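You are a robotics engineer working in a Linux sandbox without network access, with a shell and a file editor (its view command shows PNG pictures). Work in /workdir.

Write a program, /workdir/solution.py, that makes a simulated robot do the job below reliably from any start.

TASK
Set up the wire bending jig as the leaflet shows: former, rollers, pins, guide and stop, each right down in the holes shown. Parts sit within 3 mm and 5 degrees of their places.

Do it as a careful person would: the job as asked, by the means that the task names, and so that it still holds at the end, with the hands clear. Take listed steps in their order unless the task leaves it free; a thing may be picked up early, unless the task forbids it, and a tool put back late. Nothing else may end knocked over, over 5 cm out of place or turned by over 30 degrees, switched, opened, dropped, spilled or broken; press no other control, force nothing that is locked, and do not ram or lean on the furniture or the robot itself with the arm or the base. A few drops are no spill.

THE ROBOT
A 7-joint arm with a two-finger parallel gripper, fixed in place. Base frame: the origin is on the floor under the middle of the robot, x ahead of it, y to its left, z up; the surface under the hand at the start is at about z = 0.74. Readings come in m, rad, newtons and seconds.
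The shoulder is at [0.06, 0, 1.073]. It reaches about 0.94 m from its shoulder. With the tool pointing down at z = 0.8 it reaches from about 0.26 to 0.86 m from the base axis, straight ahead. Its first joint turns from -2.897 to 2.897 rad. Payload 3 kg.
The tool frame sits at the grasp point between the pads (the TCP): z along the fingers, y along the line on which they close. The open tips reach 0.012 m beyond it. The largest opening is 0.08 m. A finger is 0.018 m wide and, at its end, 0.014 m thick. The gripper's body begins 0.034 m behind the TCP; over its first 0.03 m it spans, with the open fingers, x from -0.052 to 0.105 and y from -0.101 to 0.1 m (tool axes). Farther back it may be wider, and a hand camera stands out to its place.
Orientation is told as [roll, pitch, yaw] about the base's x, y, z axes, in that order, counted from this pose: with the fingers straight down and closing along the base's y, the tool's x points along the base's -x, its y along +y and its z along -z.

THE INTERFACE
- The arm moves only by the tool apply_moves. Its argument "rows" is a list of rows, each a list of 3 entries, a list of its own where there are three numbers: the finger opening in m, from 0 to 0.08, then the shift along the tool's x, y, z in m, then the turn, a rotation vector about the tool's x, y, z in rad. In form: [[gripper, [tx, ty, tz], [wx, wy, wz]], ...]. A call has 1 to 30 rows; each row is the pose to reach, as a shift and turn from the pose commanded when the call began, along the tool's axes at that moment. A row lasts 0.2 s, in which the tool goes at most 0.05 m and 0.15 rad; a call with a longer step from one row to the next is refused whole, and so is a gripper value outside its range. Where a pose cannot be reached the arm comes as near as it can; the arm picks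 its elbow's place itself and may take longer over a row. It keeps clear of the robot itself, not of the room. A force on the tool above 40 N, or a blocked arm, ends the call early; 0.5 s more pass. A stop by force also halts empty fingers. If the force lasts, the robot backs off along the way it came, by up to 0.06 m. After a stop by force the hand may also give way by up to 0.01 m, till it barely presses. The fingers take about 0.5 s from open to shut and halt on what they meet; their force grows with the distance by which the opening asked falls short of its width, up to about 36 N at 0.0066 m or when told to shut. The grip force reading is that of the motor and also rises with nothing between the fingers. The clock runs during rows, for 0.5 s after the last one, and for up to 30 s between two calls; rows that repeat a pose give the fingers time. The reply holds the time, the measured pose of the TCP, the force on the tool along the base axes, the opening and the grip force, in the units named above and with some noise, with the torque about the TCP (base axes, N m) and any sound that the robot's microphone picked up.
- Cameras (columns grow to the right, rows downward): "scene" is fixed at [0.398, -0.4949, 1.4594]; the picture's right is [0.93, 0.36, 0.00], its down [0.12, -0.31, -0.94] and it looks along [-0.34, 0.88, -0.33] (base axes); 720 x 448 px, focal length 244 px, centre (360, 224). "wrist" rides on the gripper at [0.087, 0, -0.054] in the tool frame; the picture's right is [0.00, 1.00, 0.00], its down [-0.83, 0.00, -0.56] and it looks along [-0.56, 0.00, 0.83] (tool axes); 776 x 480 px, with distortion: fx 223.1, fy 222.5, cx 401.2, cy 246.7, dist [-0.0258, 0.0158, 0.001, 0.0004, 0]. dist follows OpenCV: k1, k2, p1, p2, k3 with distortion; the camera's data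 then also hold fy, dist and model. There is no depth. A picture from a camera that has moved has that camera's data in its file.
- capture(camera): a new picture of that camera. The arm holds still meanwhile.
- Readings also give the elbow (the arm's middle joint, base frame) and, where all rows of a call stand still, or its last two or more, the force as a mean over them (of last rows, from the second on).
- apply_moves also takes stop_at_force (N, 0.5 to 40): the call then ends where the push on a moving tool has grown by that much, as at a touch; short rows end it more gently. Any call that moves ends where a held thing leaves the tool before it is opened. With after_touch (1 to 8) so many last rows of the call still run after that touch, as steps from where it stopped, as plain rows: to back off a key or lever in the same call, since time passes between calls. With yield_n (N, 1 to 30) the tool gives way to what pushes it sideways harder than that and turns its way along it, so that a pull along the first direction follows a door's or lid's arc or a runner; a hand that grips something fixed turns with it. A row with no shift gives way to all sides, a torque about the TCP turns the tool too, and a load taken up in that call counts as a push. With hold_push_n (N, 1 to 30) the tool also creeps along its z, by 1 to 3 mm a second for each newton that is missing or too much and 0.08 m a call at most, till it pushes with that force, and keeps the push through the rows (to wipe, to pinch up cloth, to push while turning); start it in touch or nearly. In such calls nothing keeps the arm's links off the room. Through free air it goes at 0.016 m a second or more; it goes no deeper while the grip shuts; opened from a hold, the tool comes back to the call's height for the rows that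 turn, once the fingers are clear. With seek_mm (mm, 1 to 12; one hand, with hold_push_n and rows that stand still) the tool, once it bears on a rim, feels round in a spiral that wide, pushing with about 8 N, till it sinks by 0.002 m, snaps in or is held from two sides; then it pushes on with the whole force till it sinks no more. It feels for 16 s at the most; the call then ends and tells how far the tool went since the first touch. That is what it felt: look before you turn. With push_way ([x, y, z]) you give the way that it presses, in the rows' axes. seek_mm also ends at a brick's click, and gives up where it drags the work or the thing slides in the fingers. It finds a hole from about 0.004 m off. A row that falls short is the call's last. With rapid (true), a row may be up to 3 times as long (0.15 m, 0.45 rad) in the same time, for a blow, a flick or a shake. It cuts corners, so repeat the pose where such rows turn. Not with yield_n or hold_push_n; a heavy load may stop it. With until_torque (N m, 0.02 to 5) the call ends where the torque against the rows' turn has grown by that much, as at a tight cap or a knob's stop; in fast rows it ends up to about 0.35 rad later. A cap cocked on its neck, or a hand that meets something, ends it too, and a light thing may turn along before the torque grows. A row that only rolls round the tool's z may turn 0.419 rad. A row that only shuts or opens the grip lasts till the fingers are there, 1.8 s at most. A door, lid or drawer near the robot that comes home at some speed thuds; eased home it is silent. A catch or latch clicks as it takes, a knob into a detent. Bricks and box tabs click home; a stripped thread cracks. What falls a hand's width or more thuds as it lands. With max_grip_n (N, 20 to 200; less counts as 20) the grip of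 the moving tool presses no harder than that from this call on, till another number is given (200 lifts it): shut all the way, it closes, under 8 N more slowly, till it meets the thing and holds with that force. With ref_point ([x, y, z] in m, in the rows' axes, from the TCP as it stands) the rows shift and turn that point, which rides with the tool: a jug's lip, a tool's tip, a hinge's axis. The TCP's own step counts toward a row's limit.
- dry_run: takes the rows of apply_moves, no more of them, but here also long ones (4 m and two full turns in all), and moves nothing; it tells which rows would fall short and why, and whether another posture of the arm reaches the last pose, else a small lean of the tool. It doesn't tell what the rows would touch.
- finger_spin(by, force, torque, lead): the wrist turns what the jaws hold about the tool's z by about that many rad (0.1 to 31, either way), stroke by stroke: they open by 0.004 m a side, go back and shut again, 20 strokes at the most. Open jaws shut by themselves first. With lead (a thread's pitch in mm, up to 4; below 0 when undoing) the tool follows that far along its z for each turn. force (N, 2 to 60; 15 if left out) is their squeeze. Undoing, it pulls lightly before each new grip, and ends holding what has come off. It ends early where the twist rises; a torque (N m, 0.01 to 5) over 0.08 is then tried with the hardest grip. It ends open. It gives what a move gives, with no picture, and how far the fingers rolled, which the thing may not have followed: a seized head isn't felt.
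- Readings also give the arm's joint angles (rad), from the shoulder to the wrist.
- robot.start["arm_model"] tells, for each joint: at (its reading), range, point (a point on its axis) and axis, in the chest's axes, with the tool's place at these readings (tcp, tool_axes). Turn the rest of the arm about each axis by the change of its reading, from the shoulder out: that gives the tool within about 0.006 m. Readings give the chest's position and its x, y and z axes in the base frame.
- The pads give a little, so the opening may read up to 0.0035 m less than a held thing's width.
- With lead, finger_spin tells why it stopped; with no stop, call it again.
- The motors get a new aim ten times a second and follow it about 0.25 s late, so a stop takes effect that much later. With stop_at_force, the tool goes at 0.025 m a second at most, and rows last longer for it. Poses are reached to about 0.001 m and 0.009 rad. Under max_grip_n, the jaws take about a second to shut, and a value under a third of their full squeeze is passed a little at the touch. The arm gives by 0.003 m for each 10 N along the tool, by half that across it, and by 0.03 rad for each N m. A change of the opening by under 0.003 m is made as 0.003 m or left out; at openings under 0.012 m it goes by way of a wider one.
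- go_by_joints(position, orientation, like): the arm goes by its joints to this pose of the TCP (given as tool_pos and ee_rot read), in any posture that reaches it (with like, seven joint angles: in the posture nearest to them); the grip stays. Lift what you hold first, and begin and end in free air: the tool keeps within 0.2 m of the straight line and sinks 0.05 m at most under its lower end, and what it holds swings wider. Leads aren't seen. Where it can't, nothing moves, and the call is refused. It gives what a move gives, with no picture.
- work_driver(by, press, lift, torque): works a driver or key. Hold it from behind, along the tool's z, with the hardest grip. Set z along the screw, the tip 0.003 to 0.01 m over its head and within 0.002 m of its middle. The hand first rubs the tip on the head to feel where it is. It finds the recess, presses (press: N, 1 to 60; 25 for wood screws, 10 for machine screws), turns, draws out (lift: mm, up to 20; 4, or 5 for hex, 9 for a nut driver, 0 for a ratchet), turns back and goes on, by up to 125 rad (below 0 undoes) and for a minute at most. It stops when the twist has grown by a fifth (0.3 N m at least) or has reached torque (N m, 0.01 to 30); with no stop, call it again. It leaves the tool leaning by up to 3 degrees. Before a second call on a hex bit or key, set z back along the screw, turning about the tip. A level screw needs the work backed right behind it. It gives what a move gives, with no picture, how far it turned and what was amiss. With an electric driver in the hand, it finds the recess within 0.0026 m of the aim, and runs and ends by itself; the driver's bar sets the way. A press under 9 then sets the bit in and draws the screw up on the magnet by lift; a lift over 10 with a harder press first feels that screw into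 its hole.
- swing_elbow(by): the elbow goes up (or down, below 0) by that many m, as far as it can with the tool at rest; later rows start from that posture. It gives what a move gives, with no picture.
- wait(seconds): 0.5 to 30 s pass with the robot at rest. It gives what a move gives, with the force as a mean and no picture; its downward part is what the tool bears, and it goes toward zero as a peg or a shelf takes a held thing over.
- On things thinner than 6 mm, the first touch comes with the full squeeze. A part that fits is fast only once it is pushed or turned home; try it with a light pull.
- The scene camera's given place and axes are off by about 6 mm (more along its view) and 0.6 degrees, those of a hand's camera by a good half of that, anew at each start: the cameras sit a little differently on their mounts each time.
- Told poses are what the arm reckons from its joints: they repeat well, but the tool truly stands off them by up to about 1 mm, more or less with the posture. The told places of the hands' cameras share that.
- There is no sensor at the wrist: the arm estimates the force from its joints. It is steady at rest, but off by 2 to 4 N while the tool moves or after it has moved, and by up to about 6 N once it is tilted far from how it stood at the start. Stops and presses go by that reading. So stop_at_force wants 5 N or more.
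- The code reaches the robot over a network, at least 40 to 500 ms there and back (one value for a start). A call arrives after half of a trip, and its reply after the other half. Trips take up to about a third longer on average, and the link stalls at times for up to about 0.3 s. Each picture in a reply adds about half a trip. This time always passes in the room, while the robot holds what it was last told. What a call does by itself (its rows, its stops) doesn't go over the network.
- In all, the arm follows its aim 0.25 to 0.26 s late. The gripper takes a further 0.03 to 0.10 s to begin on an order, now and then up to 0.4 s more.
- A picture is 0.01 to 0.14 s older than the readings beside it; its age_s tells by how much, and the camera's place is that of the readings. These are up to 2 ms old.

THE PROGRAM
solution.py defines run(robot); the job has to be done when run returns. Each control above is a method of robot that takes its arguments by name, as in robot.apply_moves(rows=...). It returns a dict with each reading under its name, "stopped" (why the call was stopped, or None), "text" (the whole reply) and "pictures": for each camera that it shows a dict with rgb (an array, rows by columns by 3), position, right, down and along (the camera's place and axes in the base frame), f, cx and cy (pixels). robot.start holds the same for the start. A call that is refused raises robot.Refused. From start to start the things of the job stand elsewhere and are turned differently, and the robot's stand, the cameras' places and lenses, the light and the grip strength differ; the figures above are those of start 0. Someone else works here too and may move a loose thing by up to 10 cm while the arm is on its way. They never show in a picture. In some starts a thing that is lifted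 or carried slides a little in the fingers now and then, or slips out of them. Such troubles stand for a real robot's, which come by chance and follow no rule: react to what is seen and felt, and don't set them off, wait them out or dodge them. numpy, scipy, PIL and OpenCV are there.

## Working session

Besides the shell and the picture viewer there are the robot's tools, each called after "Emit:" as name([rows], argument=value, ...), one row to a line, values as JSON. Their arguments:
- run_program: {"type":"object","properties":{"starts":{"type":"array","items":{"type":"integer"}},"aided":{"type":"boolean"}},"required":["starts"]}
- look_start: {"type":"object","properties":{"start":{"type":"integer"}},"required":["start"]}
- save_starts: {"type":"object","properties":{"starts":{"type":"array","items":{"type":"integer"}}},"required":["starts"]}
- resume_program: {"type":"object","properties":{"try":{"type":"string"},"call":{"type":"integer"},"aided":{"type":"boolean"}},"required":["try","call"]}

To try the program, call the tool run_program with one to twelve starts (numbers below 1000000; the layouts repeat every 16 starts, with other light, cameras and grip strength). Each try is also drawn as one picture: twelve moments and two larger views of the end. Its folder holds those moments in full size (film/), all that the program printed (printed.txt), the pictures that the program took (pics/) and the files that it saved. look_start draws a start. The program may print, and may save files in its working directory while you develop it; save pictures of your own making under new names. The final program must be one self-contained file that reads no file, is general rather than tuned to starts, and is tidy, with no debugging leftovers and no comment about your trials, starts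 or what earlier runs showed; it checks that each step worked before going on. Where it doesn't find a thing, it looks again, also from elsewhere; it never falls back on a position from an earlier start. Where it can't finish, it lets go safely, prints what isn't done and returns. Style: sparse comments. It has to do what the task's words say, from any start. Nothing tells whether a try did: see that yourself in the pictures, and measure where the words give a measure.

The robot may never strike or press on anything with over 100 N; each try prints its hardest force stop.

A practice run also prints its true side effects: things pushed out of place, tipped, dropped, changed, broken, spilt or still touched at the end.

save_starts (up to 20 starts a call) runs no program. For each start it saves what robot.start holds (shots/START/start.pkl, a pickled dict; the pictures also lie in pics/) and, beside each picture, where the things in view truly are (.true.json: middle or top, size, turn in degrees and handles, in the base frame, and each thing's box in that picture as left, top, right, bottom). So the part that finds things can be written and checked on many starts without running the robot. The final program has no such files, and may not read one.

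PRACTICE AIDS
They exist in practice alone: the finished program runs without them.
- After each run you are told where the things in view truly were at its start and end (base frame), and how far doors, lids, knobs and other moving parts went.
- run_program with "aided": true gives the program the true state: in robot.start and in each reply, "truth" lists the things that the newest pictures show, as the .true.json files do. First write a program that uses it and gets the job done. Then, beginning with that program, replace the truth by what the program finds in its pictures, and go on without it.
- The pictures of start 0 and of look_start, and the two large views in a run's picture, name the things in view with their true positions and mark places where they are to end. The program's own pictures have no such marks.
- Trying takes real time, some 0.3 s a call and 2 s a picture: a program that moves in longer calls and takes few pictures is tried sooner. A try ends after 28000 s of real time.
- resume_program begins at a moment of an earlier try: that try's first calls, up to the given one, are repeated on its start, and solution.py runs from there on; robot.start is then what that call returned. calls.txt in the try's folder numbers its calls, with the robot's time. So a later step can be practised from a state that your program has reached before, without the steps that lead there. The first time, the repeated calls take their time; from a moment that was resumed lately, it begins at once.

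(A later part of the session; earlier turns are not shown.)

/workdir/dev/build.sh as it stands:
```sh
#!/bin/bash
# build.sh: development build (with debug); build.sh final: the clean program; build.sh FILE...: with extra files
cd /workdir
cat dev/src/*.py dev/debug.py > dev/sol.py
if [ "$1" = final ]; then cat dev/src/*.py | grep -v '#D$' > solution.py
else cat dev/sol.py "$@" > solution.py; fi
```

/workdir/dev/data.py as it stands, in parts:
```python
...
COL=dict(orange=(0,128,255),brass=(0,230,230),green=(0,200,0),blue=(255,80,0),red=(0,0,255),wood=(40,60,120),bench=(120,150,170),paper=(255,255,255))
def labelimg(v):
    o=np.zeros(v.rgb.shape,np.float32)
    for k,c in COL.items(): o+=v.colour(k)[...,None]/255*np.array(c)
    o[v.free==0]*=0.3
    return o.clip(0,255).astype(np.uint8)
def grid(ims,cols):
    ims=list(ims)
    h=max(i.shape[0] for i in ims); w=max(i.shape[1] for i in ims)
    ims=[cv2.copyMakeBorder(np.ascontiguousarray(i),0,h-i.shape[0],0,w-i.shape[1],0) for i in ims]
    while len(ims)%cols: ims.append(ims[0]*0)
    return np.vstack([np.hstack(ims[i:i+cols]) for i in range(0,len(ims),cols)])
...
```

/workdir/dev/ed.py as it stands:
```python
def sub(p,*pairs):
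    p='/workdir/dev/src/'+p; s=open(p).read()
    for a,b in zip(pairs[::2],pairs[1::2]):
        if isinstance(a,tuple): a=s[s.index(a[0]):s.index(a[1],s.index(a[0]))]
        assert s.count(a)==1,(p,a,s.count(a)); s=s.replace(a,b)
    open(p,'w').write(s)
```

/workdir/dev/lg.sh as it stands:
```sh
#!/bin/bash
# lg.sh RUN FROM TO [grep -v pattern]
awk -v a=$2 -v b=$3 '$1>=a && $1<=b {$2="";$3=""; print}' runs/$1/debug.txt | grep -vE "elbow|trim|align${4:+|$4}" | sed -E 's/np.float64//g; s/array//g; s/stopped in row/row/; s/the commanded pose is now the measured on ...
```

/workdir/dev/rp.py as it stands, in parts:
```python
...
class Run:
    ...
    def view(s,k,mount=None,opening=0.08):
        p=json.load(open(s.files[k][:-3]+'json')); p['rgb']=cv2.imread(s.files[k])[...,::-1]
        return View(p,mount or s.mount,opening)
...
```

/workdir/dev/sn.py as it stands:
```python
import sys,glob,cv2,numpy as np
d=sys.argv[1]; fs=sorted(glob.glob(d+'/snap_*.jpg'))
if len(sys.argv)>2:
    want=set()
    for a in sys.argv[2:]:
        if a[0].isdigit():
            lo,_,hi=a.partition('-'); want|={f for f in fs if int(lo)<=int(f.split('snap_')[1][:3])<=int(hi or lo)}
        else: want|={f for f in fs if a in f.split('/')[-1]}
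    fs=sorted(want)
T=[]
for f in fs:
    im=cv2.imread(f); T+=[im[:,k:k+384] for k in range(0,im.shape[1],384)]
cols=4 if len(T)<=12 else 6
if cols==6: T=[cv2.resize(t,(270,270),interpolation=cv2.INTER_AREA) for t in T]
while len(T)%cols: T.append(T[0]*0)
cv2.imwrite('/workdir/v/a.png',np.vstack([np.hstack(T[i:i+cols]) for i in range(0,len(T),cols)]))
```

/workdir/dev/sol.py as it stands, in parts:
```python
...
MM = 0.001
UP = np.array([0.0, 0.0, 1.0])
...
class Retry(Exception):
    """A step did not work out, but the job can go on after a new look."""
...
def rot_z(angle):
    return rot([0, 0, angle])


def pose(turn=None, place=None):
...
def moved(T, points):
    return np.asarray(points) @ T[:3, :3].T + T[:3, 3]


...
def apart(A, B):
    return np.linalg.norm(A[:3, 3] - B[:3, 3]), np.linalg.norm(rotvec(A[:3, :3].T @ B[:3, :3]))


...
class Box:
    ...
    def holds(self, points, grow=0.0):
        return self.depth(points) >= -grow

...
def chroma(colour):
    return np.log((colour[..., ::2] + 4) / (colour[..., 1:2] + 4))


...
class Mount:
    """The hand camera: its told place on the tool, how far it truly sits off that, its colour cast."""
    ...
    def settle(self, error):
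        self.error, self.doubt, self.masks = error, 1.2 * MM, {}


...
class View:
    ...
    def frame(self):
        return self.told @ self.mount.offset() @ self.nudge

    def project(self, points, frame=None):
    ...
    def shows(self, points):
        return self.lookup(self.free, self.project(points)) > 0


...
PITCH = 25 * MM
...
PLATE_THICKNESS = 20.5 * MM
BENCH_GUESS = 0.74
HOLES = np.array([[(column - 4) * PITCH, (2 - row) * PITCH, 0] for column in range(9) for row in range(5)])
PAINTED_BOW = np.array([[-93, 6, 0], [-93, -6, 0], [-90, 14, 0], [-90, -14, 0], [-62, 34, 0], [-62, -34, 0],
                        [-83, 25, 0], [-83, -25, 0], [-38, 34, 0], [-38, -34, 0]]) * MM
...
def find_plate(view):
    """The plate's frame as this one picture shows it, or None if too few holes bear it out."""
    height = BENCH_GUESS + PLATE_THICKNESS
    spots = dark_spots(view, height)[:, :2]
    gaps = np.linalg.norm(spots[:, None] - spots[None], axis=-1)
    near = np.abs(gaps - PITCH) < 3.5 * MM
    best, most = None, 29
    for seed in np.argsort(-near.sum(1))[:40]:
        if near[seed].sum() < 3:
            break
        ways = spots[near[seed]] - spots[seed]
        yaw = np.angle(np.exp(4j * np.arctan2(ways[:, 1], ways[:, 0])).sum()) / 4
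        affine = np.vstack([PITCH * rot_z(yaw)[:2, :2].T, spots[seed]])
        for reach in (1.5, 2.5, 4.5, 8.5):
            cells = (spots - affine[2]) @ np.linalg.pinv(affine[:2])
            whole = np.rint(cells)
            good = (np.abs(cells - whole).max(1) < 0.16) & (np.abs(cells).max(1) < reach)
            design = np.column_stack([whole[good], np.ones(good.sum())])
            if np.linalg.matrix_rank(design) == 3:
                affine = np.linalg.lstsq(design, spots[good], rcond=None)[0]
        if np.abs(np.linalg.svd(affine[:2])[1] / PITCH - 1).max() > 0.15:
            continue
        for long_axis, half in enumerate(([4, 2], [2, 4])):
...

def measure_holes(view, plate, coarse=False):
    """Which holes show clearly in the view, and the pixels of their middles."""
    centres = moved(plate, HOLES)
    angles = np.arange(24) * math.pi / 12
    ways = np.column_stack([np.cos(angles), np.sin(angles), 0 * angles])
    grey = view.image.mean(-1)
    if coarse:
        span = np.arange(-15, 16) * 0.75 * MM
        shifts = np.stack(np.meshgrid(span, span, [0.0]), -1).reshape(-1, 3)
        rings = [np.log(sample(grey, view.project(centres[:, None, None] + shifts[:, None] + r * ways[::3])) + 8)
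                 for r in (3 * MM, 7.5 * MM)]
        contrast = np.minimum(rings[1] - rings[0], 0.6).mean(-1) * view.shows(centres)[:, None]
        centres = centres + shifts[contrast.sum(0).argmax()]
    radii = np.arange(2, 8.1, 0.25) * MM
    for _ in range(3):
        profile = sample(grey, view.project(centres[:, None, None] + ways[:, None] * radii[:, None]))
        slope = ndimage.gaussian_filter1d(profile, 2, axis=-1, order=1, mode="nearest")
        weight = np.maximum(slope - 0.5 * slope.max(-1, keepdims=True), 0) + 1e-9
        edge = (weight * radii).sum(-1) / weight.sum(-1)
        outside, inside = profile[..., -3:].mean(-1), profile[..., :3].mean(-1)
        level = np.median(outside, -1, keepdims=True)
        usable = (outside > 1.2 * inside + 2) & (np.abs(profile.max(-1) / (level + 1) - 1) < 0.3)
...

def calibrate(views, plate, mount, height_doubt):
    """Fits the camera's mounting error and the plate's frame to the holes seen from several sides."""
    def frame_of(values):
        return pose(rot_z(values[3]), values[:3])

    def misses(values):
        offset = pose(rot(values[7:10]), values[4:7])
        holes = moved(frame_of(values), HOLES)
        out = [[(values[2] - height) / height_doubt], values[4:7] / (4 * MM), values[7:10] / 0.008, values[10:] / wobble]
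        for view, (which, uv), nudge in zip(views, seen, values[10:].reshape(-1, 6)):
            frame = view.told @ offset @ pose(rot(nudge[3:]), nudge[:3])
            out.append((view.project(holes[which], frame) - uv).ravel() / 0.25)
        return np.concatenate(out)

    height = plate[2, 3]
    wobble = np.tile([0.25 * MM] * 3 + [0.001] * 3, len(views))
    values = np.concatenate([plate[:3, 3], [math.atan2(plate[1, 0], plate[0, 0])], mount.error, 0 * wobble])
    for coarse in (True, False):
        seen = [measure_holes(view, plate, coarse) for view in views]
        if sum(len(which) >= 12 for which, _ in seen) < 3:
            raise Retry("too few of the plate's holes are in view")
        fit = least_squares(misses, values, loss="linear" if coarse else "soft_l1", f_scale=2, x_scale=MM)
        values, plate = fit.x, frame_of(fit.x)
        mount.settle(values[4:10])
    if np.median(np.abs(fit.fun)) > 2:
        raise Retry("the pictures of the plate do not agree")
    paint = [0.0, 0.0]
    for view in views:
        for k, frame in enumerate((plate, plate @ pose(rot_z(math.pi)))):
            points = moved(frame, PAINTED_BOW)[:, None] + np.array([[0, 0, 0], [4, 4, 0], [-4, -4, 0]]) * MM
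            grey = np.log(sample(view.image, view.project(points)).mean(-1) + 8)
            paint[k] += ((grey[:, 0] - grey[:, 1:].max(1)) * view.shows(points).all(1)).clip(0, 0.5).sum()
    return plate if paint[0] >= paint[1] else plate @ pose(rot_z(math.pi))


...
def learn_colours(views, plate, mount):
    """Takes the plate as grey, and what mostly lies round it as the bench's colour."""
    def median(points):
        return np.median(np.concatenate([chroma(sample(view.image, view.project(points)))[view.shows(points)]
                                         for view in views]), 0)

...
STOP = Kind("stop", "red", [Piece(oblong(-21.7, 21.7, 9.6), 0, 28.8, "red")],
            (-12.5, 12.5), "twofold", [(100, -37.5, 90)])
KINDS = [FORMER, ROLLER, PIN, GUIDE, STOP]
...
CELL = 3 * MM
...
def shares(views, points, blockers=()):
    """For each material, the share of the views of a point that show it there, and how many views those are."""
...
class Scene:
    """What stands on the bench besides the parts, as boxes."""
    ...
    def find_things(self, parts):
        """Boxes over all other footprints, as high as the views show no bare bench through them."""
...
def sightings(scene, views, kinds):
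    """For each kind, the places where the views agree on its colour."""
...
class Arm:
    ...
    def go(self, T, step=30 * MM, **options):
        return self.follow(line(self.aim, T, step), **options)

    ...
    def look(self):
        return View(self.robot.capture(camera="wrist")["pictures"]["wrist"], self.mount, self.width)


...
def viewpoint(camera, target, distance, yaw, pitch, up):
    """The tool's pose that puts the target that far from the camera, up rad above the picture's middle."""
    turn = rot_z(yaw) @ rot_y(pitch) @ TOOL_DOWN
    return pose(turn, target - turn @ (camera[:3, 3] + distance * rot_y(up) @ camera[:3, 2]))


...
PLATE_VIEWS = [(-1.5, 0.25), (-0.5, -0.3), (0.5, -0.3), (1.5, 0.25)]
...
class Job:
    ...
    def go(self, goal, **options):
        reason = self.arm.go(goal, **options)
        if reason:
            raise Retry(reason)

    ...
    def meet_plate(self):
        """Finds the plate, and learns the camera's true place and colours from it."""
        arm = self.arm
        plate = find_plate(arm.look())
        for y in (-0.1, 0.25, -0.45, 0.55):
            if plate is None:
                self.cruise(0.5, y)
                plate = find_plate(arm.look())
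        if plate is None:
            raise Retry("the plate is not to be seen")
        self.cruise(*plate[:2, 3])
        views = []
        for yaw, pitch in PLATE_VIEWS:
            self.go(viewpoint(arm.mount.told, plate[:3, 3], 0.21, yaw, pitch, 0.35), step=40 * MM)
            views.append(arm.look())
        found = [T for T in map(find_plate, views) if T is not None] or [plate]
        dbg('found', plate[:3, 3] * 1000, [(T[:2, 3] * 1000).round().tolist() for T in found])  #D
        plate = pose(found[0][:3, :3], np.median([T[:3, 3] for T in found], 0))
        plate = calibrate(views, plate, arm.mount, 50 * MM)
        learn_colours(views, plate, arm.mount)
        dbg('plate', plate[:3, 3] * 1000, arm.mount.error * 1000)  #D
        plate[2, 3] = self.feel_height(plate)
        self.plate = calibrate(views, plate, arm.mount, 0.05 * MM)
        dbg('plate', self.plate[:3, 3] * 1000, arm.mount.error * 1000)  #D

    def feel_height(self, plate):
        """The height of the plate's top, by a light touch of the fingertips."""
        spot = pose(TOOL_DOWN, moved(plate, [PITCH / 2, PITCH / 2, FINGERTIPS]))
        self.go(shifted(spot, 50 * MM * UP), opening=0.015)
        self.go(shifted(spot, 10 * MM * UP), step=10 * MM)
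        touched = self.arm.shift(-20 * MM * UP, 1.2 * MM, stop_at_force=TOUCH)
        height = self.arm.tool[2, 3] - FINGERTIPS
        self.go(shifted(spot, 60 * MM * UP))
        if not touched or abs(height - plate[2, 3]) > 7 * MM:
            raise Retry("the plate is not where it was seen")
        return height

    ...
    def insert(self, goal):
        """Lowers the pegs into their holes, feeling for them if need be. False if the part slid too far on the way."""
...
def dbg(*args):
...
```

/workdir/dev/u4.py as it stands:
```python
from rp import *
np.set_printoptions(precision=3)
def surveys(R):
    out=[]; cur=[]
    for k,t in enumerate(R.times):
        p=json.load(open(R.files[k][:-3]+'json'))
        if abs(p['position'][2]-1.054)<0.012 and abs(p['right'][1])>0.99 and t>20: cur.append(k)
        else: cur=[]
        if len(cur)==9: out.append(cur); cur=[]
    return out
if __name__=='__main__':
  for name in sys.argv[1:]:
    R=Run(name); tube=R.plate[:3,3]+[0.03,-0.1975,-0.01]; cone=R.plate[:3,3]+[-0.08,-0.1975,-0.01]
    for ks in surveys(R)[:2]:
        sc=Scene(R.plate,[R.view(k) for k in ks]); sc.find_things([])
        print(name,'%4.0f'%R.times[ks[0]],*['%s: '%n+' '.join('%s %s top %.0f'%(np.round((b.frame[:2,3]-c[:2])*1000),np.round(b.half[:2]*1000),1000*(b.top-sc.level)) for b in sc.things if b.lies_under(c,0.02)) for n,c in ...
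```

```bash
cd /workdir; W=200 dev/lg.sh 018_start36 0 130; for d in runs/018_start*; do echo $d; grep -A1 -h "FALSE" $d/debug.txt | grep -v "^--" | cut -c17-140; grep -h " found " $d/debug.txt | cut -c17-200; done
```

```text
16.0 found [719.5 -91.193 760.5 ] [[720.0, -85.0], [720.0, -90.0], [724.0, -92.0], [728.0, -91.0]]
16.0 plate [724.633 -87.906 762.721] [4.033 2.755 0.494 -1.357 -1.37 0.01 ]
26.3 off ((0.007787441717242755), (0.003605550859438728)) row 14: the force on the tool
27.7 plate [724.947 -87.896 760.513] [4.002 1.588 2.304 -1.465 -1.104 -0.248]
51.6 sight former [0.771 0.356 0.772] fit 0.92
51.6 sight former [0.819 0.362 0.762] fit 0.91
51.6 sight roller [0.641 -0.281 0.755] fit 0.46
51.6 sight roller [0.766 0.296 0.761] fit 0.93
51.6 sight roller [0.847 0.249 0.763] fit 0.91
51.6 sight pin [0.672 0.303 0.763] fit 0.97
51.6 sight pin [0.896 -0.531 0.776] fit -0.14
51.6 sight pin [0.664 0.208 0.777] fit 0.94
51.6 sight guide [0.718 0.426 0.768] fit 0.90
51.6 sight guide [0.75 0.404 0.746] fit 0.89
51.6 survey [('pin', [0.672, 0.304, 0.764], 49), ('pin', [0.665, 0.208, 0.775], 0), ('roller', [0.765, 0.3, 0.768], 35), ('former', [0.785, 0.36, 0.766], 0), ('roller', [0.846, 0.249, 0.771], 0), ('gu
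51.6 FALSE roller [0.645 -0.285 0.757]
72.8 examine roller fit 0.47 (([647.608, -287.774, 765.634]), 'tilt 141.2')
99.6 sight former [0.771 0.355 0.771] fit 0.92
99.6 sight former [0.82 0.364 0.762] fit 0.91
99.6 sight roller [0.641 -0.283 0.754] fit 0.42
99.6 sight roller [0.765 0.297 0.762] fit 0.92
99.6 sight roller [0.847 0.249 0.763] fit 0.88
99.6 sight roller [0.641 -0.78 0.755] fit 0.45
99.6 sight roller [0.792 0.284 0.746] fit 0.93
99.6 sight pin [0.672 0.304 0.763] fit 0.97
99.6 sight pin [0.664 0.208 0.777] fit 0.94
99.6 sight pin [0.896 -0.533 0.775] fit -0.39
99.6 sight pin [0.672 -0.621 0.753] fit 0.43
99.6 sight guide [0.718 0.426 0.767] fit 0.90
99.6 sight guide [0.751 0.404 0.746] fit 0.90
99.6 survey [('pin', [0.673, 0.304, 0.763], 49), ('pin', [0.665, 0.208, 0.775], 0), ('roller', [0.766, 0.3, 0.765], 37), ('former', [0.785, 0.36, 0.766], 0), ('guide', [0.717, 0.426, 0.768], 0), ('rol
125.1 examine former fit 0.95 (([784.664, 356.079, 758.907]), 'tilt 0.0')
125.1 PLAN former picks cost 0.15 (0, 24, 12.6, None, 21.6, 0) z [0.123 0.123 -0.985] goal [0.725 -0.025 0.761] tilt 0 True z [0.123 0.123 -0.985]
runs/018_start36
 FALSE roller [ 0.645 -0.285  0.757]
 examine roller fit 0.47 (array([ 647.608, -287.774,  765.634]), 'tilt 141.2')
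 found [719.5   -91.193 760.5  ] [[720.0, -85.0], [720.0, -90.0], [724.0, -92.0], [728.0, -91.0]]
runs/018_start38
 FALSE roller [ 0.545 -0.286  0.757]
 examine roller fit 0.44 (array([ 549.168, -288.133,  764.121]), 'tilt 139.1')
 found [633.691 -85.281 760.5  ] [[627.0, -92.0], [630.0, -89.0], [628.0, -84.0], [622.0, -85.0]]
runs/018_start39
 FALSE roller [ 0.546 -0.235  0.757]
    lag (np.float64(0.002854909571268853), np.float64(0.002474684632215489)) [-0.363  0.164 -0.061  2.571  0.241  0.11  -0.2
 found [636.561 -53.252 760.5  ] [[620.0, -65.0], [626.0, -42.0], [629.0, -39.0], [629.0, -35.0]]
runs/018_start44
 FALSE roller [ 0.545 -0.385  0.757]
 examine roller fit 0.37 (array([ 553.074, -384.148,  759.727]), 'tilt 133.2')
 found [ 625.995 -182.923  760.5  ] [[626.0, -192.0], [631.0, -191.0], [630.0, -184.0], [625.0, -183.0]]
runs/018_start45
 FALSE roller [ 0.595 -0.286  0.757]
 examine roller fit 0.38 (array([ 577.134, -288.262,  748.672]), 'tilt 90.0')
 found [679.989 -92.339 760.5  ] [[675.0, -91.0], [677.0, -90.0], [678.0, -87.0], [675.0, -86.0]]
runs/018_start47
 FALSE roller [ 0.596 -0.384  0.757]
 examine roller fit 0.42 (array([ 579.131, -384.95 ,  747.284]), 'tilt 90.0')
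 found [ 678.165 -189.064  760.5  ] [[675.0, -186.0], [675.0, -187.0], [675.0, -186.0], [675.0, -187.0]]
runs/018_start49
 FALSE roller [ 0.596 -0.436  0.757]
 examine roller fit 0.50 (array([ 578.038, -430.505,  750.485]), 'tilt 90.0')
 found [ 666.35  -243.656  760.5  ] [[670.0, -258.0], [667.0, -240.0], [672.0, -246.0], [679.0, -245.0]]
runs/018_start53
 FALSE roller [ 0.595 -0.386  0.757]
 examine roller fit 0.51 (array([ 578.819, -375.438,  753.054]), 'tilt 90.0')
 found [ 677.215 -182.745  760.5  ] [[676.0, -189.0], [678.0, -188.0], [676.0, -186.0], [673.0, -187.0]]
runs/018_start58
 FALSE roller [ 0.595 -0.235  0.757]
 examine roller fit 0.46 (array([ 605.932, -228.042,  762.135]), 'tilt 122.6')
 found [673.108 -34.577 760.5  ] [[675.0, -38.0], [677.0, -37.0], [675.0, -36.0], [673.0, -36.0]]
runs/018_start62
 FALSE roller [ 0.595 -0.286  0.757]
 examine roller fit 0.50 (array([ 594.778, -271.474,  746.276]), 'tilt 57.7')
 found [680.834 -89.781 760.5  ] [[672.0, -92.0], [677.0, -93.0], [680.0, -88.0], [677.0, -85.0]]
```

```bash
cd /workdir && rm -f v/a.png; cat > dev/w3.py <<'EOF'
from rp import *
from u4 import surveys
R=Run('018_start36')
ks=surveys(R)[0]; vs=[R.view(k) for k in ks]; sc=Scene(R.plate,vs)
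p=np.array([0.511,0.257,0.761])
print('trays',[(b.frame[:3,3],b.half) for b in sc.trays],'grey',R.mount.grey,R.mount.bench)
ims=[]
for v in vs:
    c=np.rint(v.project(p)).astype(int)
    if not v.shows(p[None])[0]: continue
    w=np.s_[max(c[1]-40,0):c[1]+40,max(c[0]-40,0):c[0]+40]
    ims+= [cv2.resize(np.vstack([v.rgb[w][...,::-1],labelimg(v)[w]]),None,fx=2.5,fy=2.5,interpolation=cv2.INTER_NEAREST)]
    px=v.image[c[1]-2:c[1]+3,c[0]-2:c[0]+3].mean((0,1)); print(px,chroma(px)-R.mount.grey)
cv2.imwrite('v/a.png',grid(ims,7))
print(list(sightings(sc,vs,[STOP])))
EOF
python dev/w3.py
```

```text
trays [(array([0.615, 0.559, 0.754]), array([0.091, 0.105, 0.014]))] grey [-0.055 -0.04 ] [ 0.192 -0.271]
[130.96  44.04  28.28] [ 1.088 -0.358]
[198.92  73.64  66.04] [ 1.016 -0.063]
[136.52  47.    34.32] [ 1.069 -0.246]
[120.88  38.96  24.92] [ 1.122 -0.356]
[126.2   42.28  27.96] [ 1.089 -0.33 ]
[181.    71.16  60.2 ] [ 0.956 -0.118]
[]
```

View /workdir/v/a.png

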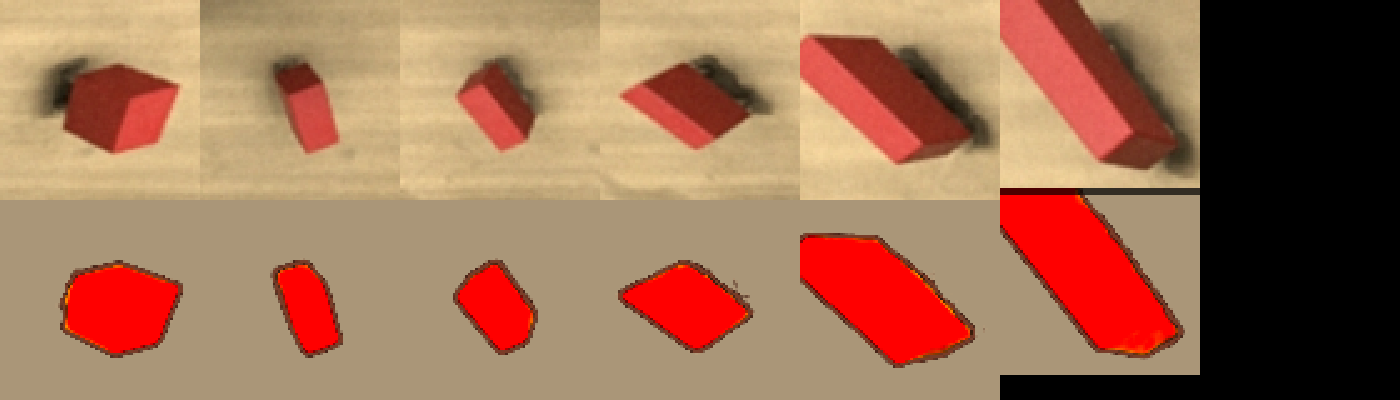

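```bash
cd /workdir && cat > dev/w3.py <<'EOF'
from rp import *
from u4 import surveys
R=Run('018_start36')
ks=surveys(R)[0]; vs=[R.view(k) for k in ks]; sc=Scene(R.plate,vs)
p=np.array([0.511,0.257,0.74])
print('blockers',[(b.frame[:3,3],b.half) for b in sc.blockers], sc.level)
pts=p+np.arange(6,60,8)[:,None]*MM*UP
sh,seen=shares(vs,pts,sc.blockers); print(sh['red'],sh['bench'],seen)
print([b.holds(pts,3*MM) for b in sc.blockers])
print(list(sightings(sc,vs,KINDS)))
EOF
python dev/w3.py
```

```text
blockers [(array([ 0.725, -0.088,  0.75 ]), array([0.126, 0.076, 0.011])), (array([0.724, 0.234, 0.749]), array([0.106, 0.046, 0.009])), (array([0.724, 0.355, 0.749]), array([0.106, 0.046, 0.009])), (array([0.419, 0.34 , 0.832]), array([0.085, 0.226, 0.155])), (array([ 0.426, -0.031,  0.832]), array([0.085, 0.17 , 0.155])), (array([0.422, 0.623, 0.832]), array([0.085, 0.103, 0.155])), (array([0.612, 0.786, 0.832]), array([0.085, 0.135, 0.155])), (array([0.93 , 0.74 , 0.832]), array([0.085, 0.182, 0.155])), (array([ 1.043, -0.471,  0.832]), array([0.085, 0.204, 0.155])), (array([1.047, 0.164, 0.832]), array([0.085, 0.215, 0.155]))] 0.7400126164646649
[0. 0. 0. 0. 0. 0. 0.] [0. 0. 0. 0. 0. 0. 0.] [0. 0. 0. 0. 0. 0. 0.]
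[array([False, False, False, False, False, False, False]), array([False, False, False, False, False, False, False]), array([False, False, False, False, False, False, False]), array([False, False, False, False, False, False, False]), array([False, False, False, False, False, False, False]), array([False, False, False, False, False, False, False]), array([False, False, False, False, False, False, False]), array([False, False, False, False, False, False, False]), array([False, False, False, False, False, False, False]), array([False, False, False, False, False, False, False])]
[(<sol.Kind object at 0x7ff7916fb770>, array([0.771, 0.356, 0.772])), (<sol.Kind object at 0x7ff7916fb770>, array([0.819, 0.362, 0.762])), (<sol.Kind object at 0x7ff78ff70550>, array([ 0.641, -0.281,  0.755])), (<sol.Kind object at 0x7ff78ff70550>, array([0.766, 0.296, 0.761])), (<sol.Kind object at 0x7ff78ff70550>, array([0.847, 0.249, 0.763])), (<sol.Kind object at 0x7ff78ff70690>, array([ 0.723, -0.541,  0.761])), (<sol.Kind object at 0x7ff78ff70690>, array([ 0.739, -0.696,  0.76 ])), (<sol.Kind object at 0x7ff78ff70690>, array([ 0.693, -0.576,  0.761])), (<sol.Kind object at 0x7ff78ff70690>, array([ 0.692, -0.517,  0.781])), (<sol.Kind object at 0x7ff78ff70690>, array([ 0.72 , -0.661,  0.778])), (<sol.Kind object at 0x7ff78ff70690>, array([ 0.75 , -0.573,  0.754])), (<sol.Kind object at 0x7ff78ff70690>, array([ 0.754, -0.734,  0.753])), (<sol.Kind object at 0x7ff78ff70690>, array([ 0.679, -0.55 ,  0.782])), (<sol.Kind object at 0x7ff78ff70690>, array([ 0.714, -0.606,  0.754])), (<sol.Kind object at 0x7ff78ff70690>, array([0.672, 0.303, 0.763])), (<sol.Kind object at 0x7ff78ff70690>, array([ 0.779, -0.707,  0.75 ])), (<sol.Kind object at 0x7ff78ff70690>, array([ 0.714, -0.71 ,  0.751])), (<sol.Kind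 object at 0x7ff78ff70690>, array([ 0.689, -0.539,  0.751])), (<sol.Kind object at 0x7ff78ff70690>, array([ 0.755, -0.611,  0.749])), (<sol.Kind object at 0x7ff78ff70690>, array([ 0.896, -0.531,  0.776])), (<sol.Kind object at 0x7ff78ff70690>, array([ 0.771, -0.767,  0.748])), (<sol.Kind object at 0x7ff78ff70690>, array([0.664, 0.208, 0.777])), (<sol.Kind object at 0x7ff78ff70690>, array([ 0.719, -0.569,  0.778])), (<sol.Kind object at 0x7ff78ff70690>, array([ 0.684, -0.605,  0.752])), (<sol.Kind object at 0x7ff78ff70690>, array([ 0.724, -0.634,  0.746])), (<sol.Kind object at 0x7ff78ff70690>, array([ 0.705, -0.682,  0.765])), (<sol.Kind object at 0x7ff78ff70690>, array([ 0.719, -0.571,  0.746])), (<sol.Kind object at 0x7ff78ff70690>, array([ 0.751, -0.671,  0.767])), (<sol.Kind object at 0x7ff78ff70690>, array([ 0.792, -0.739,  0.746])), (<sol.Kind object at 0x7ff78ff70690>, array([ 0.655, -0.554,  0.77 ])), (<sol.Kind object at 0x7ff78ff70690>, array([ 0.751, -0.543,  0.747])), (<sol.Kind object at 0x7ff78ff70690>, array([ 0.778, -0.586,  0.746])), (<sol.Kind object at 0x7ff78ff70690>, array([ 0.715, -0.513,  0.764])), (<sol.Kind object at 0x7ff78ff70690>, array([ 0.77 , -0.522,  0.754])), (<sol.Kind object at 0x7ff78ff70690>, array([ 0.674, -0.514,  0.762])), (<sol.Kind object at 0x7ff78ff70690>, array([ 0.727, -0.737,  0.746])), (<sol.Kind object at 0x7ff79040b360>, array([0.718, 0.426, 0.768])), (<sol.Kind object at 0x7ff79040b360>, array([0.75 , 0.404, 0.746]))]
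```

```bash
cd /workdir && rm -f v/a.png; cat dev/u6.py; cat > dev/w4.py <<'EOF'
from rp import *
from u4 import surveys
def mapimg(sc):
    o=np.zeros(sc.grid.shape[:2]+(3,),np.float32)
    for k,c in COL.items(): o+=sc.share[k][...,None]*np.array(c)
    o=o.clip(0,255).astype(np.uint8)
    def px(p): return np.rint((p[...,1::-1]-sc.grid[0,0,1::-1])/CELL).astype(np.int32)
    for boxes,c in ((sc.blocks,(0,255,0)),(sc.leaflets,(255,0,255)),(sc.trays,(255,255,0)),(sc.things,(255,0,0))):
        for b in boxes:
            P=moved(b.frame,np.array([[-1,-1,-1],[1,-1,-1],[1,1,-1],[-1,1,-1]])*b.half)
            cv2.polylines(o,[px(P)],True,c,1)
    return o
if __name__=='__main__':
  ims=[]
  for name in sys.argv[1:]:
    R=Run(name); ks=surveys(R)[0]; vs=[R.view(k) for k in ks]; sc=Scene(R.plate,vs); sc.find_things([])
    im=mapimg(sc); cv2.putText(im,name,(4,16),0,0.55,(0,255,255),1); ims.append(im)
    print(name,[(b.frame[:2,3].round(2).tolist(),round(2*b.half[1],2)) for b in sc.leaflets],flush=True)
  cv2.imwrite('v/a.png',grid(ims,3))
EOF
python dev/w4.py 018_start{36,38,39,44,45,47,49,53,58,62}
```

```text
from u4 import *
def report(name,plate,vs,parts):
    sc=Scene(plate,vs); sc.find_things(parts); tube=plate[:3,3]+[0.03,-0.1975,-0.01]
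    print(name,'racks',len(sc.blocks)-1,'trays',len(sc.trays),'leaf',len(sc.leaflets),'wall %.3f'%(sc.wall.frame[0,3]-0.5),'bare %.2f'%sc.bare.mean(),'tube:',*['%s %s top %.0f'%(np.round((b.frame[:2,3]-tube[:2])*1000),np.round(b.half[:2]*1000),1000*(b.top-sc.level)) for b in sc.things if b.lies_under(tube,0.02)],'| in job area:',*['%s %s %.0f'%(np.round(b.frame[:2,3]-[0,plate[1,3]],2),np.round(b.half[:2]*1000),1000*(b.top-sc.level)) for b in sc.things if -0.13<b.frame[1,3]-plate[1,3]<0.7 and b.frame[0,3]>0.3],flush=True)
poses=pickle.load(open('dev/poses.pkl','rb'))
for name in sys.argv[1:]:
    s=int(name[-2:])%16+16; D=load(s); parts=[Part(KN[t['name']],poses[s,k]) for k,t in enumerate(D['parts'])]
    if len(name)==2: report(name,D['plate'],D['views']['survey'],parts)
    else:
        R=Run(name); report(name,R.plate,[R.view(k) for k in surveys(R)[0]],parts)
018_start36 [([0.42, 0.34], np.float64(0.45)), ([0.43, -0.03], np.float64(0.34)), ([0.42, 0.62], np.float64(0.21)), ([0.61, 0.79], np.float64(0.27)), ([0.93, 0.74], np.float64(0.36)), ([1.04, -0.47], np.float64(0.41)), ([1.05, 0.16], np.float64(0.43))]
018_start38 [([0.83, 0.74], np.float64(0.37)), ([0.94, -0.51], np.float64(0.43)), ([0.94, 0.09], np.float64(0.43))]
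018_start39 [([0.83, 0.76], np.float64(0.31)), ([0.94, 0.23], np.float64(0.43)), ([0.94, -0.46], np.float64(0.44)), ([1.14, 0.78], np.float64(0.23))]
018_start44 [([0.83, 0.69], np.float64(0.43)), ([0.94, -0.61], np.float64(0.43)), ([0.95, -0.01], np.float64(0.43))]
018_start45 [([0.56, 0.77], np.float64(0.25)), ([0.88, 0.74], np.float64(0.37)), ([0.96, 0.17], np.float64(0.43)), ([0.99, -0.51], np.float64(0.43))]
018_start47 [([0.88, 0.69], np.float64(0.42)), ([1.0, -0.61], np.float64(0.44)), ([1.0, 0.05], np.float64(0.43))]
018_start49 [([0.56, 0.61], np.float64(0.22)), ([0.88, 0.64], np.float64(0.43)), ([0.99, -0.02], np.float64(0.43)), ([0.99, -0.6], np.float64(0.37))]
018_start53 [([0.56, 0.66], np.float64(0.23)), ([0.88, 0.69], np.float64(0.42)), ([0.99, -0.02], np.float64(0.43)), ([0.99, -0.61], np.float64(0.43))]
018_start58 [([0.88, 0.76], np.float64(0.31)), ([0.99, -0.46], np.float64(0.43)), ([0.99, 0.15], np.float64(0.43))]
018_start62 [([0.56, 0.77], np.float64(0.24)), ([0.88, 0.74], np.float64(0.37)), ([0.97, -0.0], np.float64(0.43)), ([0.99, -0.51], np.float64(0.43))]
```

View /workdir/v/a.png

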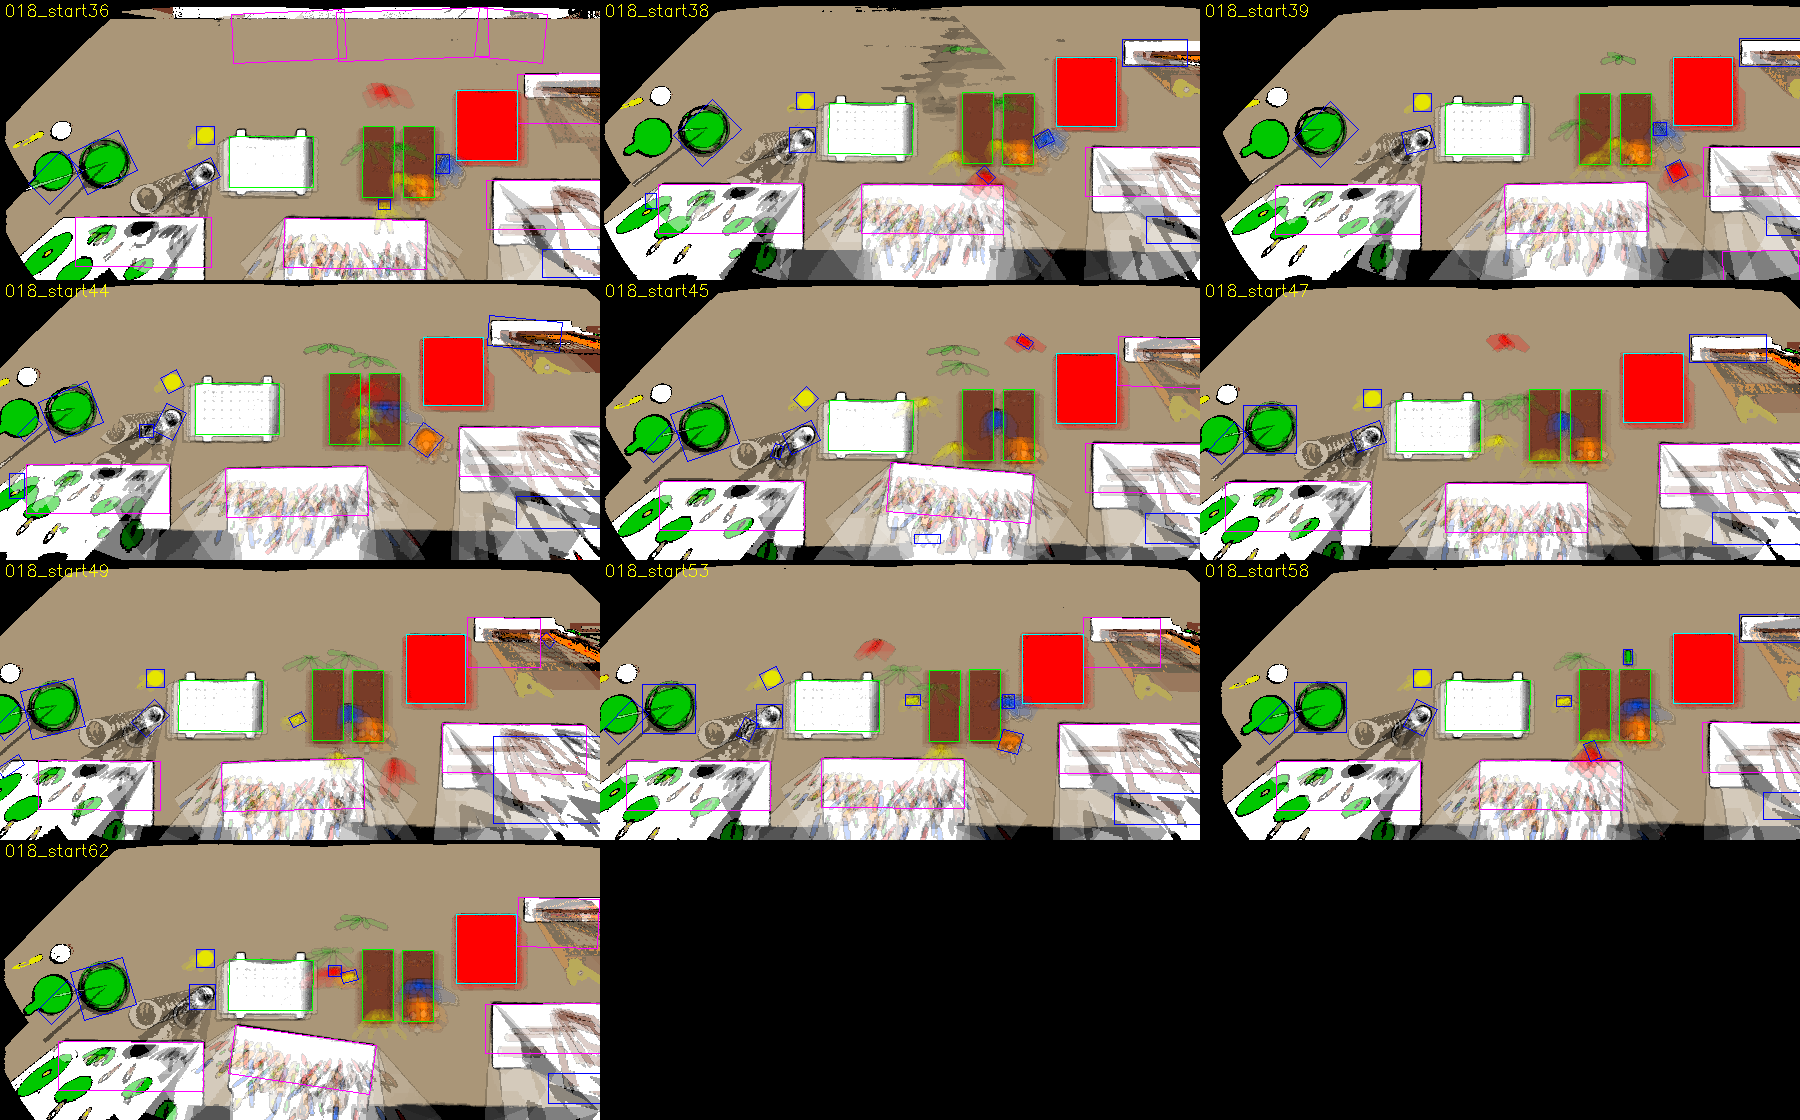

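```bash
cd /workdir && cp -r dev/src /tmp/src_018 && cat > /tmp/e2.py <<'EOF'
import sys; sys.path.insert(0,'dev')
from ed import sub
sub('30_plate.py',
'best, most = None, 29\n','''cells = np.stack(np.meshgrid(range(-8, 9), range(-8, 9), indexing="ij"), -1)
    best, most = None, 25
''',
('            cells = (spots - affine[2])','def measure_holes'),
'''            steps = (spots - affine[2]) @ np.linalg.pinv(affine[:2])
            whole = np.rint(steps).astype(int)
            good = (np.abs(steps - whole).max(1) < 0.16) & (np.abs(steps).max(1) < reach)
            design = np.column_stack([whole[good], np.ones(good.sum())])
            if np.linalg.matrix_rank(design) == 3:
                affine = np.linalg.lstsq(design, spots[good], rcond=None)[0]
        if np.abs(np.linalg.svd(affine[:2])[1] / PITCH - 1).max() > 0.15:
            continue
        places = np.insert(cells @ affine[:2] + affine[2], 2, height, axis=-1)
        worth = -0.3 * view.shows(places)
        worth[tuple(whole[good].T + 8)] = 1
        for way, size in zip(affine, ((9, 5), (5, 9))):
            counts = ndimage.convolve(worth, np.ones(size), mode="constant")
            if counts.max() > most:
                best, most = pose(rot_z(math.atan2(way[1], way[0])), places.reshape(-1, 3)[counts.argmax()]), counts.max()
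    return best


''',
'def measure_holes(view, plate, coarse=False):','def measure_holes(view, plate):',
('    if coarse:\n        span','    radii = np'),'',
('def calibrate(','    def frame_of'),
'''def calibrate(views, guesses, mount, height, height_doubt):
    """Fits the camera's mounting error and the plate's frame to the holes; guesses are that frame in each view."""
''',
('    height = plate[2, 3]\n    wobble','    if np.median(np.abs(fit.fun))'),
'''    plate = guesses[0]
    guesses = [min(T, T @ HALF_TURN, key=lambda option: apart(option, plate)[1]) for T in guesses]
    wobble = np.tile([0.25 * MM] * 3 + [0.001] * 3, len(views))
    values = np.concatenate([plate[:3, 3], [math.atan2(plate[1, 0], plate[0, 0])], mount.error, 0 * wobble])
    for loss in ("linear", "soft_l1"):
        seen = [measure_holes(view, guess) for view, guess in zip(views, guesses)]
        dbg('holes', [len(which) for which, _ in seen])  #D
        if sum(len(which) >= 12 for which, _ in seen) < 3:
            raise Retry("too few of the plate's holes are in view")
        fit = least_squares(misses, values, loss=loss, f_scale=2, x_scale=MM)
        values, plate = fit.x, frame_of(fit.x)
        guesses = [plate] * len(views)
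        mount.settle(values[4:10])
''',
'(plate, plate @ pose(rot_z(math.pi)))','(plate, plate @ HALF_TURN)',
'else plate @ pose(rot_z(math.pi))','else plate @ HALF_TURN',
'BENCH_GUESS = 0.74\n','BENCH_GUESS = 0.74\nHALF_TURN = pose(rot_z(math.pi))\n')
sub('80_job.py',
('        views = []\n        for yaw, pitch in PLATE_VIEWS','    def feel_height'),
'''        views, guesses = [], []
        for yaw, pitch in PLATE_VIEWS:
            self.go(viewpoint(arm.mount.told, plate[:3, 3], 0.21, yaw, pitch, 0.35), step=40 * MM)
            views.append(arm.look())
            guess = find_plate(views[-1])
            guesses.append(plate if guess is None else guess)
        dbg('found', plate[:3, 3] * 1000, [(T[:2, 3] * 1000).round().tolist() for T in guesses])  #D
        plate = calibrate(views, guesses, arm.mount, plate[2, 3], 50 * MM)
        learn_colours(views, plate, arm.mount)
        dbg('plate', plate[:3, 3] * 1000, arm.mount.error * 1000)  #D
        self.plate = calibrate(views, [plate] * len(views), arm.mount, self.feel_height(plate), 0.05 * MM)
        dbg('plate', self.plate[:3, 3] * 1000, arm.mount.error * 1000)  #D

''')
EOF
python /tmp/e2.py && bash dev/build.sh && cat > dev/w5.py <<'EOF'
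from rp import *
import sol
np.set_printoptions(precision=1)
logs=[]
sol.dbg=lambda *a: logs.append(a[1])
for d in sorted(glob.glob('runs/01[78]_start*')):
    R=Run(d[5:]); m=Mount(R.mount.told); vs=[R.view(k,mount=m) for k,t in enumerate(R.times) if t<25]
    t0=time.time(); F=[find_plate(v) for v in vs]; t1=time.time()
    print(d[5:],[None if T is None else ((T[:2,3]-R.plate[:2,3])*1000).round().astype(int).tolist() for T in F],end=' ')
    logs.clear()
    try:
        P=calibrate(vs[-4:],[T if T is not None else [x for x in F if x is not None][0] for T in F[-4:]],m,0.7605,0.05); z=P[2,3]
        P=calibrate(vs[-4:],[P]*4,m,R.plate[2,3],0.05*MM)
        print(logs[0],logs[-1],'dz %.1f'%((z-R.plate[2,3])*1000),(P[:3,3]-R.plate[:3,3])*1000,'%.3f'%apart(P,R.plate)[1],(m.error-R.mount.error)*1000,'%.1fs'%(t1-t0),flush=True)
    except Retry as e: print(e,logs)
EOF
python dev/w5.py
```

```text
017_start32 [[5, -1], [-3, -2], [3, -3], [2, 2], [1, -2]] [40, 44, 39, 45] [40, 43, 39, 44] dz 2.3 [ 0. -0.  0.] 0.000 [ 0.  0. -0. -0.  0. -0.] 1.4s
017_start33 [[9, 7], [4, -1], [1, 5], [-5, 1], [0, 5], [0, 5], [1, 5]] [40, 44, 43, 44] [40, 43, 43, 45] dz 2.8 [-0.2  0.4  0. ] 0.000 [ 0.3  0.4  0.1  1.6 -1.5  1. ] 1.2s
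017_start34 [[4, -1], [-2, -1], [1, -1], [1, 2], [1, -1]] [39, 43, 39, 44] [39, 42, 39, 44] dz 1.4 [0. 0. 0.] 0.000 [ 0.  0. -0. -0. -0.  0.] 1.0s
017_start35 [[-8, 4], [1, 4], [-5, 1], [-2, -3], [-4, 3]] [38, 41, 39, 45] [38, 41, 39, 45] dz 0.7 [0. 0. 0.] 0.000 [-0.  0. -0. -0.  0. -0.] 1.1s
017_start37 [None, [4, 0], [0, -5], [6, 0], [0, 5], [4, 0]] [39, 42, 39, 44] [39, 43, 39, 45] dz 2.3 [-0.  0.  0.] 0.000 [ 0.  0. -0.  0.  0. -0.] 1.3s
017_start40 [None, [-2, 2], [2, 2], [-2, 2], [-3, -1]] [44, 38, 42, 40] [44, 38, 42, 40] dz 1.9 [ 0.1 -0.   0. ] 0.003 [-0.3 -0.1  0.  -0.   2.5 -2.2] 0.9s
017_start41 [None, [6, 1], [0, 0], [0, 0], [-1, 0], [-1, 0]] [39, 44, 40, 44] [39, 42, 40, 44] dz 1.6 [0. 0. 0.] 0.000 [ 0.  0. -0. -0.  0. -0.] 1.1s
017_start42 [None, [0, 3], [2, 0], [1, 3], [-3, 1], [0, 3]] [39, 44, 38, 45] [38, 43, 37, 45] dz 1.9 [0. 0. 0.] 0.000 [ 0.  0. -0.  0. -0.  0.] 1.1s
017_start43 [[2, 1], [-1, 1], [-1, -1], [0, -1], [-2, -1]] [40, 44, 40, 45] [40, 42, 39, 44] dz 2.1 [-0.  0.  0.] 0.000 [-0.  0. -0.  0.  0.  0.] 1.2s
017_start46 [None, [2, -5], [-4, -1], [1, -3], [3, 1], [0, -3]] [39, 44, 39, 45] [39, 43, 38, 44] dz 2.1 [ 0. -0.  0.] 0.000 [-0.  0. -0.  0. -0.  0.] 1.2s
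018_start36 [[-5, -3], [-5, 3], [-5, -2], [-1, -4], [3, -3]] [40, 42, 43, 45] [40, 42, 43, 45] dz 2.2 [-0.  0.  0.] 0.000 [ 0.  0. -0. -0.  0. -0.] 1.0s
018_start38 [[8, 4], [2, -3], [5, 0], [3, 5], [-3, 4]] [45, 40, 42, 43] [45, 40, 42, 43] dz 1.7 [-0. -0.  0.] 0.000 [ 0.  0. -0. -0. -0.  0.] 1.3s
018_start39 [[11, 35], [-5, -1], [0, -4], [4, -1], [3, 2]] [40, 40, 41, 45] [40, 40, 41, 45] dz 1.7 [-0. -0.  0.] 0.000 [-0.  0. -0. -0.  0. -0.] 1.3s
018_start44 [[1, 5], [0, -4], [5, -3], [5, 4], [0, 5]] [45, 42, 43, 44] [45, 43, 43, 45] dz 1.7 [-0.  0.  0.] 0.000 [ 0.  0. -0.  0. -0. -0.] 1.1s
018_start45 [[5, -4], [0, -2], [2, -2], [3, 1], [0, 2]] [43, 41, 42, 45] [42, 40, 42, 45] dz 1.5 [-0. -0.  0.] 0.000 [ 0.  0. -0.  0. -0.  0.] 0.9s
018_start47 [None, [2, -2], [-1, 1], [-1, 0], [-1, 0], [-1, -1]] [41, 39, 43, 43] [41, 39, 42, 42] dz 2.3 [-0.  0.  0.] 0.000 [ 0.  0. -0. -0.  0. -0.] 1.4s
018_start49 [[-9, -5], [-5, 6], [-8, -1], [-4, -7], [4, -7]] [40, 42, 43, 44] [40, 42, 43, 44] dz 1.3 [-0. -0.  0.] 0.000 [-0.  0. -0. -0.  0.  0.] 1.1s
018_start53 [[1, 80], [1, -1], [2, 0], [1, 2], [-2, 1]] [44, 43, 42, 43] [45, 43, 42, 43] dz 2.4 [-0. -0.  0.] 0.000 [-0.  0. -0.  0.  0. -0.] 1.0s
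018_start58 [[-2, 3], [1, -1], [2, 1], [0, 2], [-2, 1]] [43, 42, 43, 45] [43, 42, 43, 45] dz 1.3 [-0. -0.  0.] 0.000 [-0.  0. -0. -0.  0. -0.] 1.1s
018_start62 [[6, -1], [-3, -3], [2, -4], [5, 0], [2, 3]] [43, 42, 42, 44] [44, 42, 42, 44] dz 2.1 [-0. -0.  0.] 0.000 [-0.  0. -0.  0.  0. -0.] 1.1s
```

```bash
cd /workdir && cat > dev/w3.py <<'EOF'
from rp import *
from u4 import surveys
for n in ('018_start36','018_start45'):
  R=Run(n)
  ks=surveys(R)[0]; vs=[R.view(k) for k in ks]; sc=Scene(R.plate,vs)
  print(sc.bare.sum(1)[:24]); print(sc.covered.sum(1)[:24]); print(sc.bare.sum(1)[-40:])
EOF
python dev/w3.py; python dev/sn.py 2>&1 | tail -1; ls runs/018_start36/pics | head -12
```

```text
[  0   0   0   0   0   0   0   0   0   0   0   0   0   0   0   0   0   0   0 317 326 328 333 335]
[0 0 0 0 0 0 0 0 0 0 0 0 0 0 0 0 0 0 0 4 0 0 0 0]
[129 130 130 131 132 135 136 135 137 135 134 136 135 137 134 137 135 135 136 130 129 126 126 123 123 124 122 123 123 121 121 119 117 120 123 127 128 129 131 111]
[  0   0   0   0   0   0  53  85 111 150 190 251 272 287 298 308 317 323 325 328 330 332 334 336]
[0 0 0 0 0 0 0 0 0 0 0 0 0 0 0 0 0 0 0 0 0 0 0 0]
[108 108 109 107 106 104 102  99 100  99  98  98  97  95  94  95  96  96  97  96  98  92  91  80  53  50   0   0   0   0   0   0   0   0   0   0   0   0   0   0]
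IndexError: list index out of range
000_scene.json
000_scene.png
000_wrist.json
000_wrist.png
001_wrist.json
001_wrist.png
005_wrist.json
005_wrist.png
007_wrist.json
007_wrist.png
010_wrist.json
010_wrist.png
```

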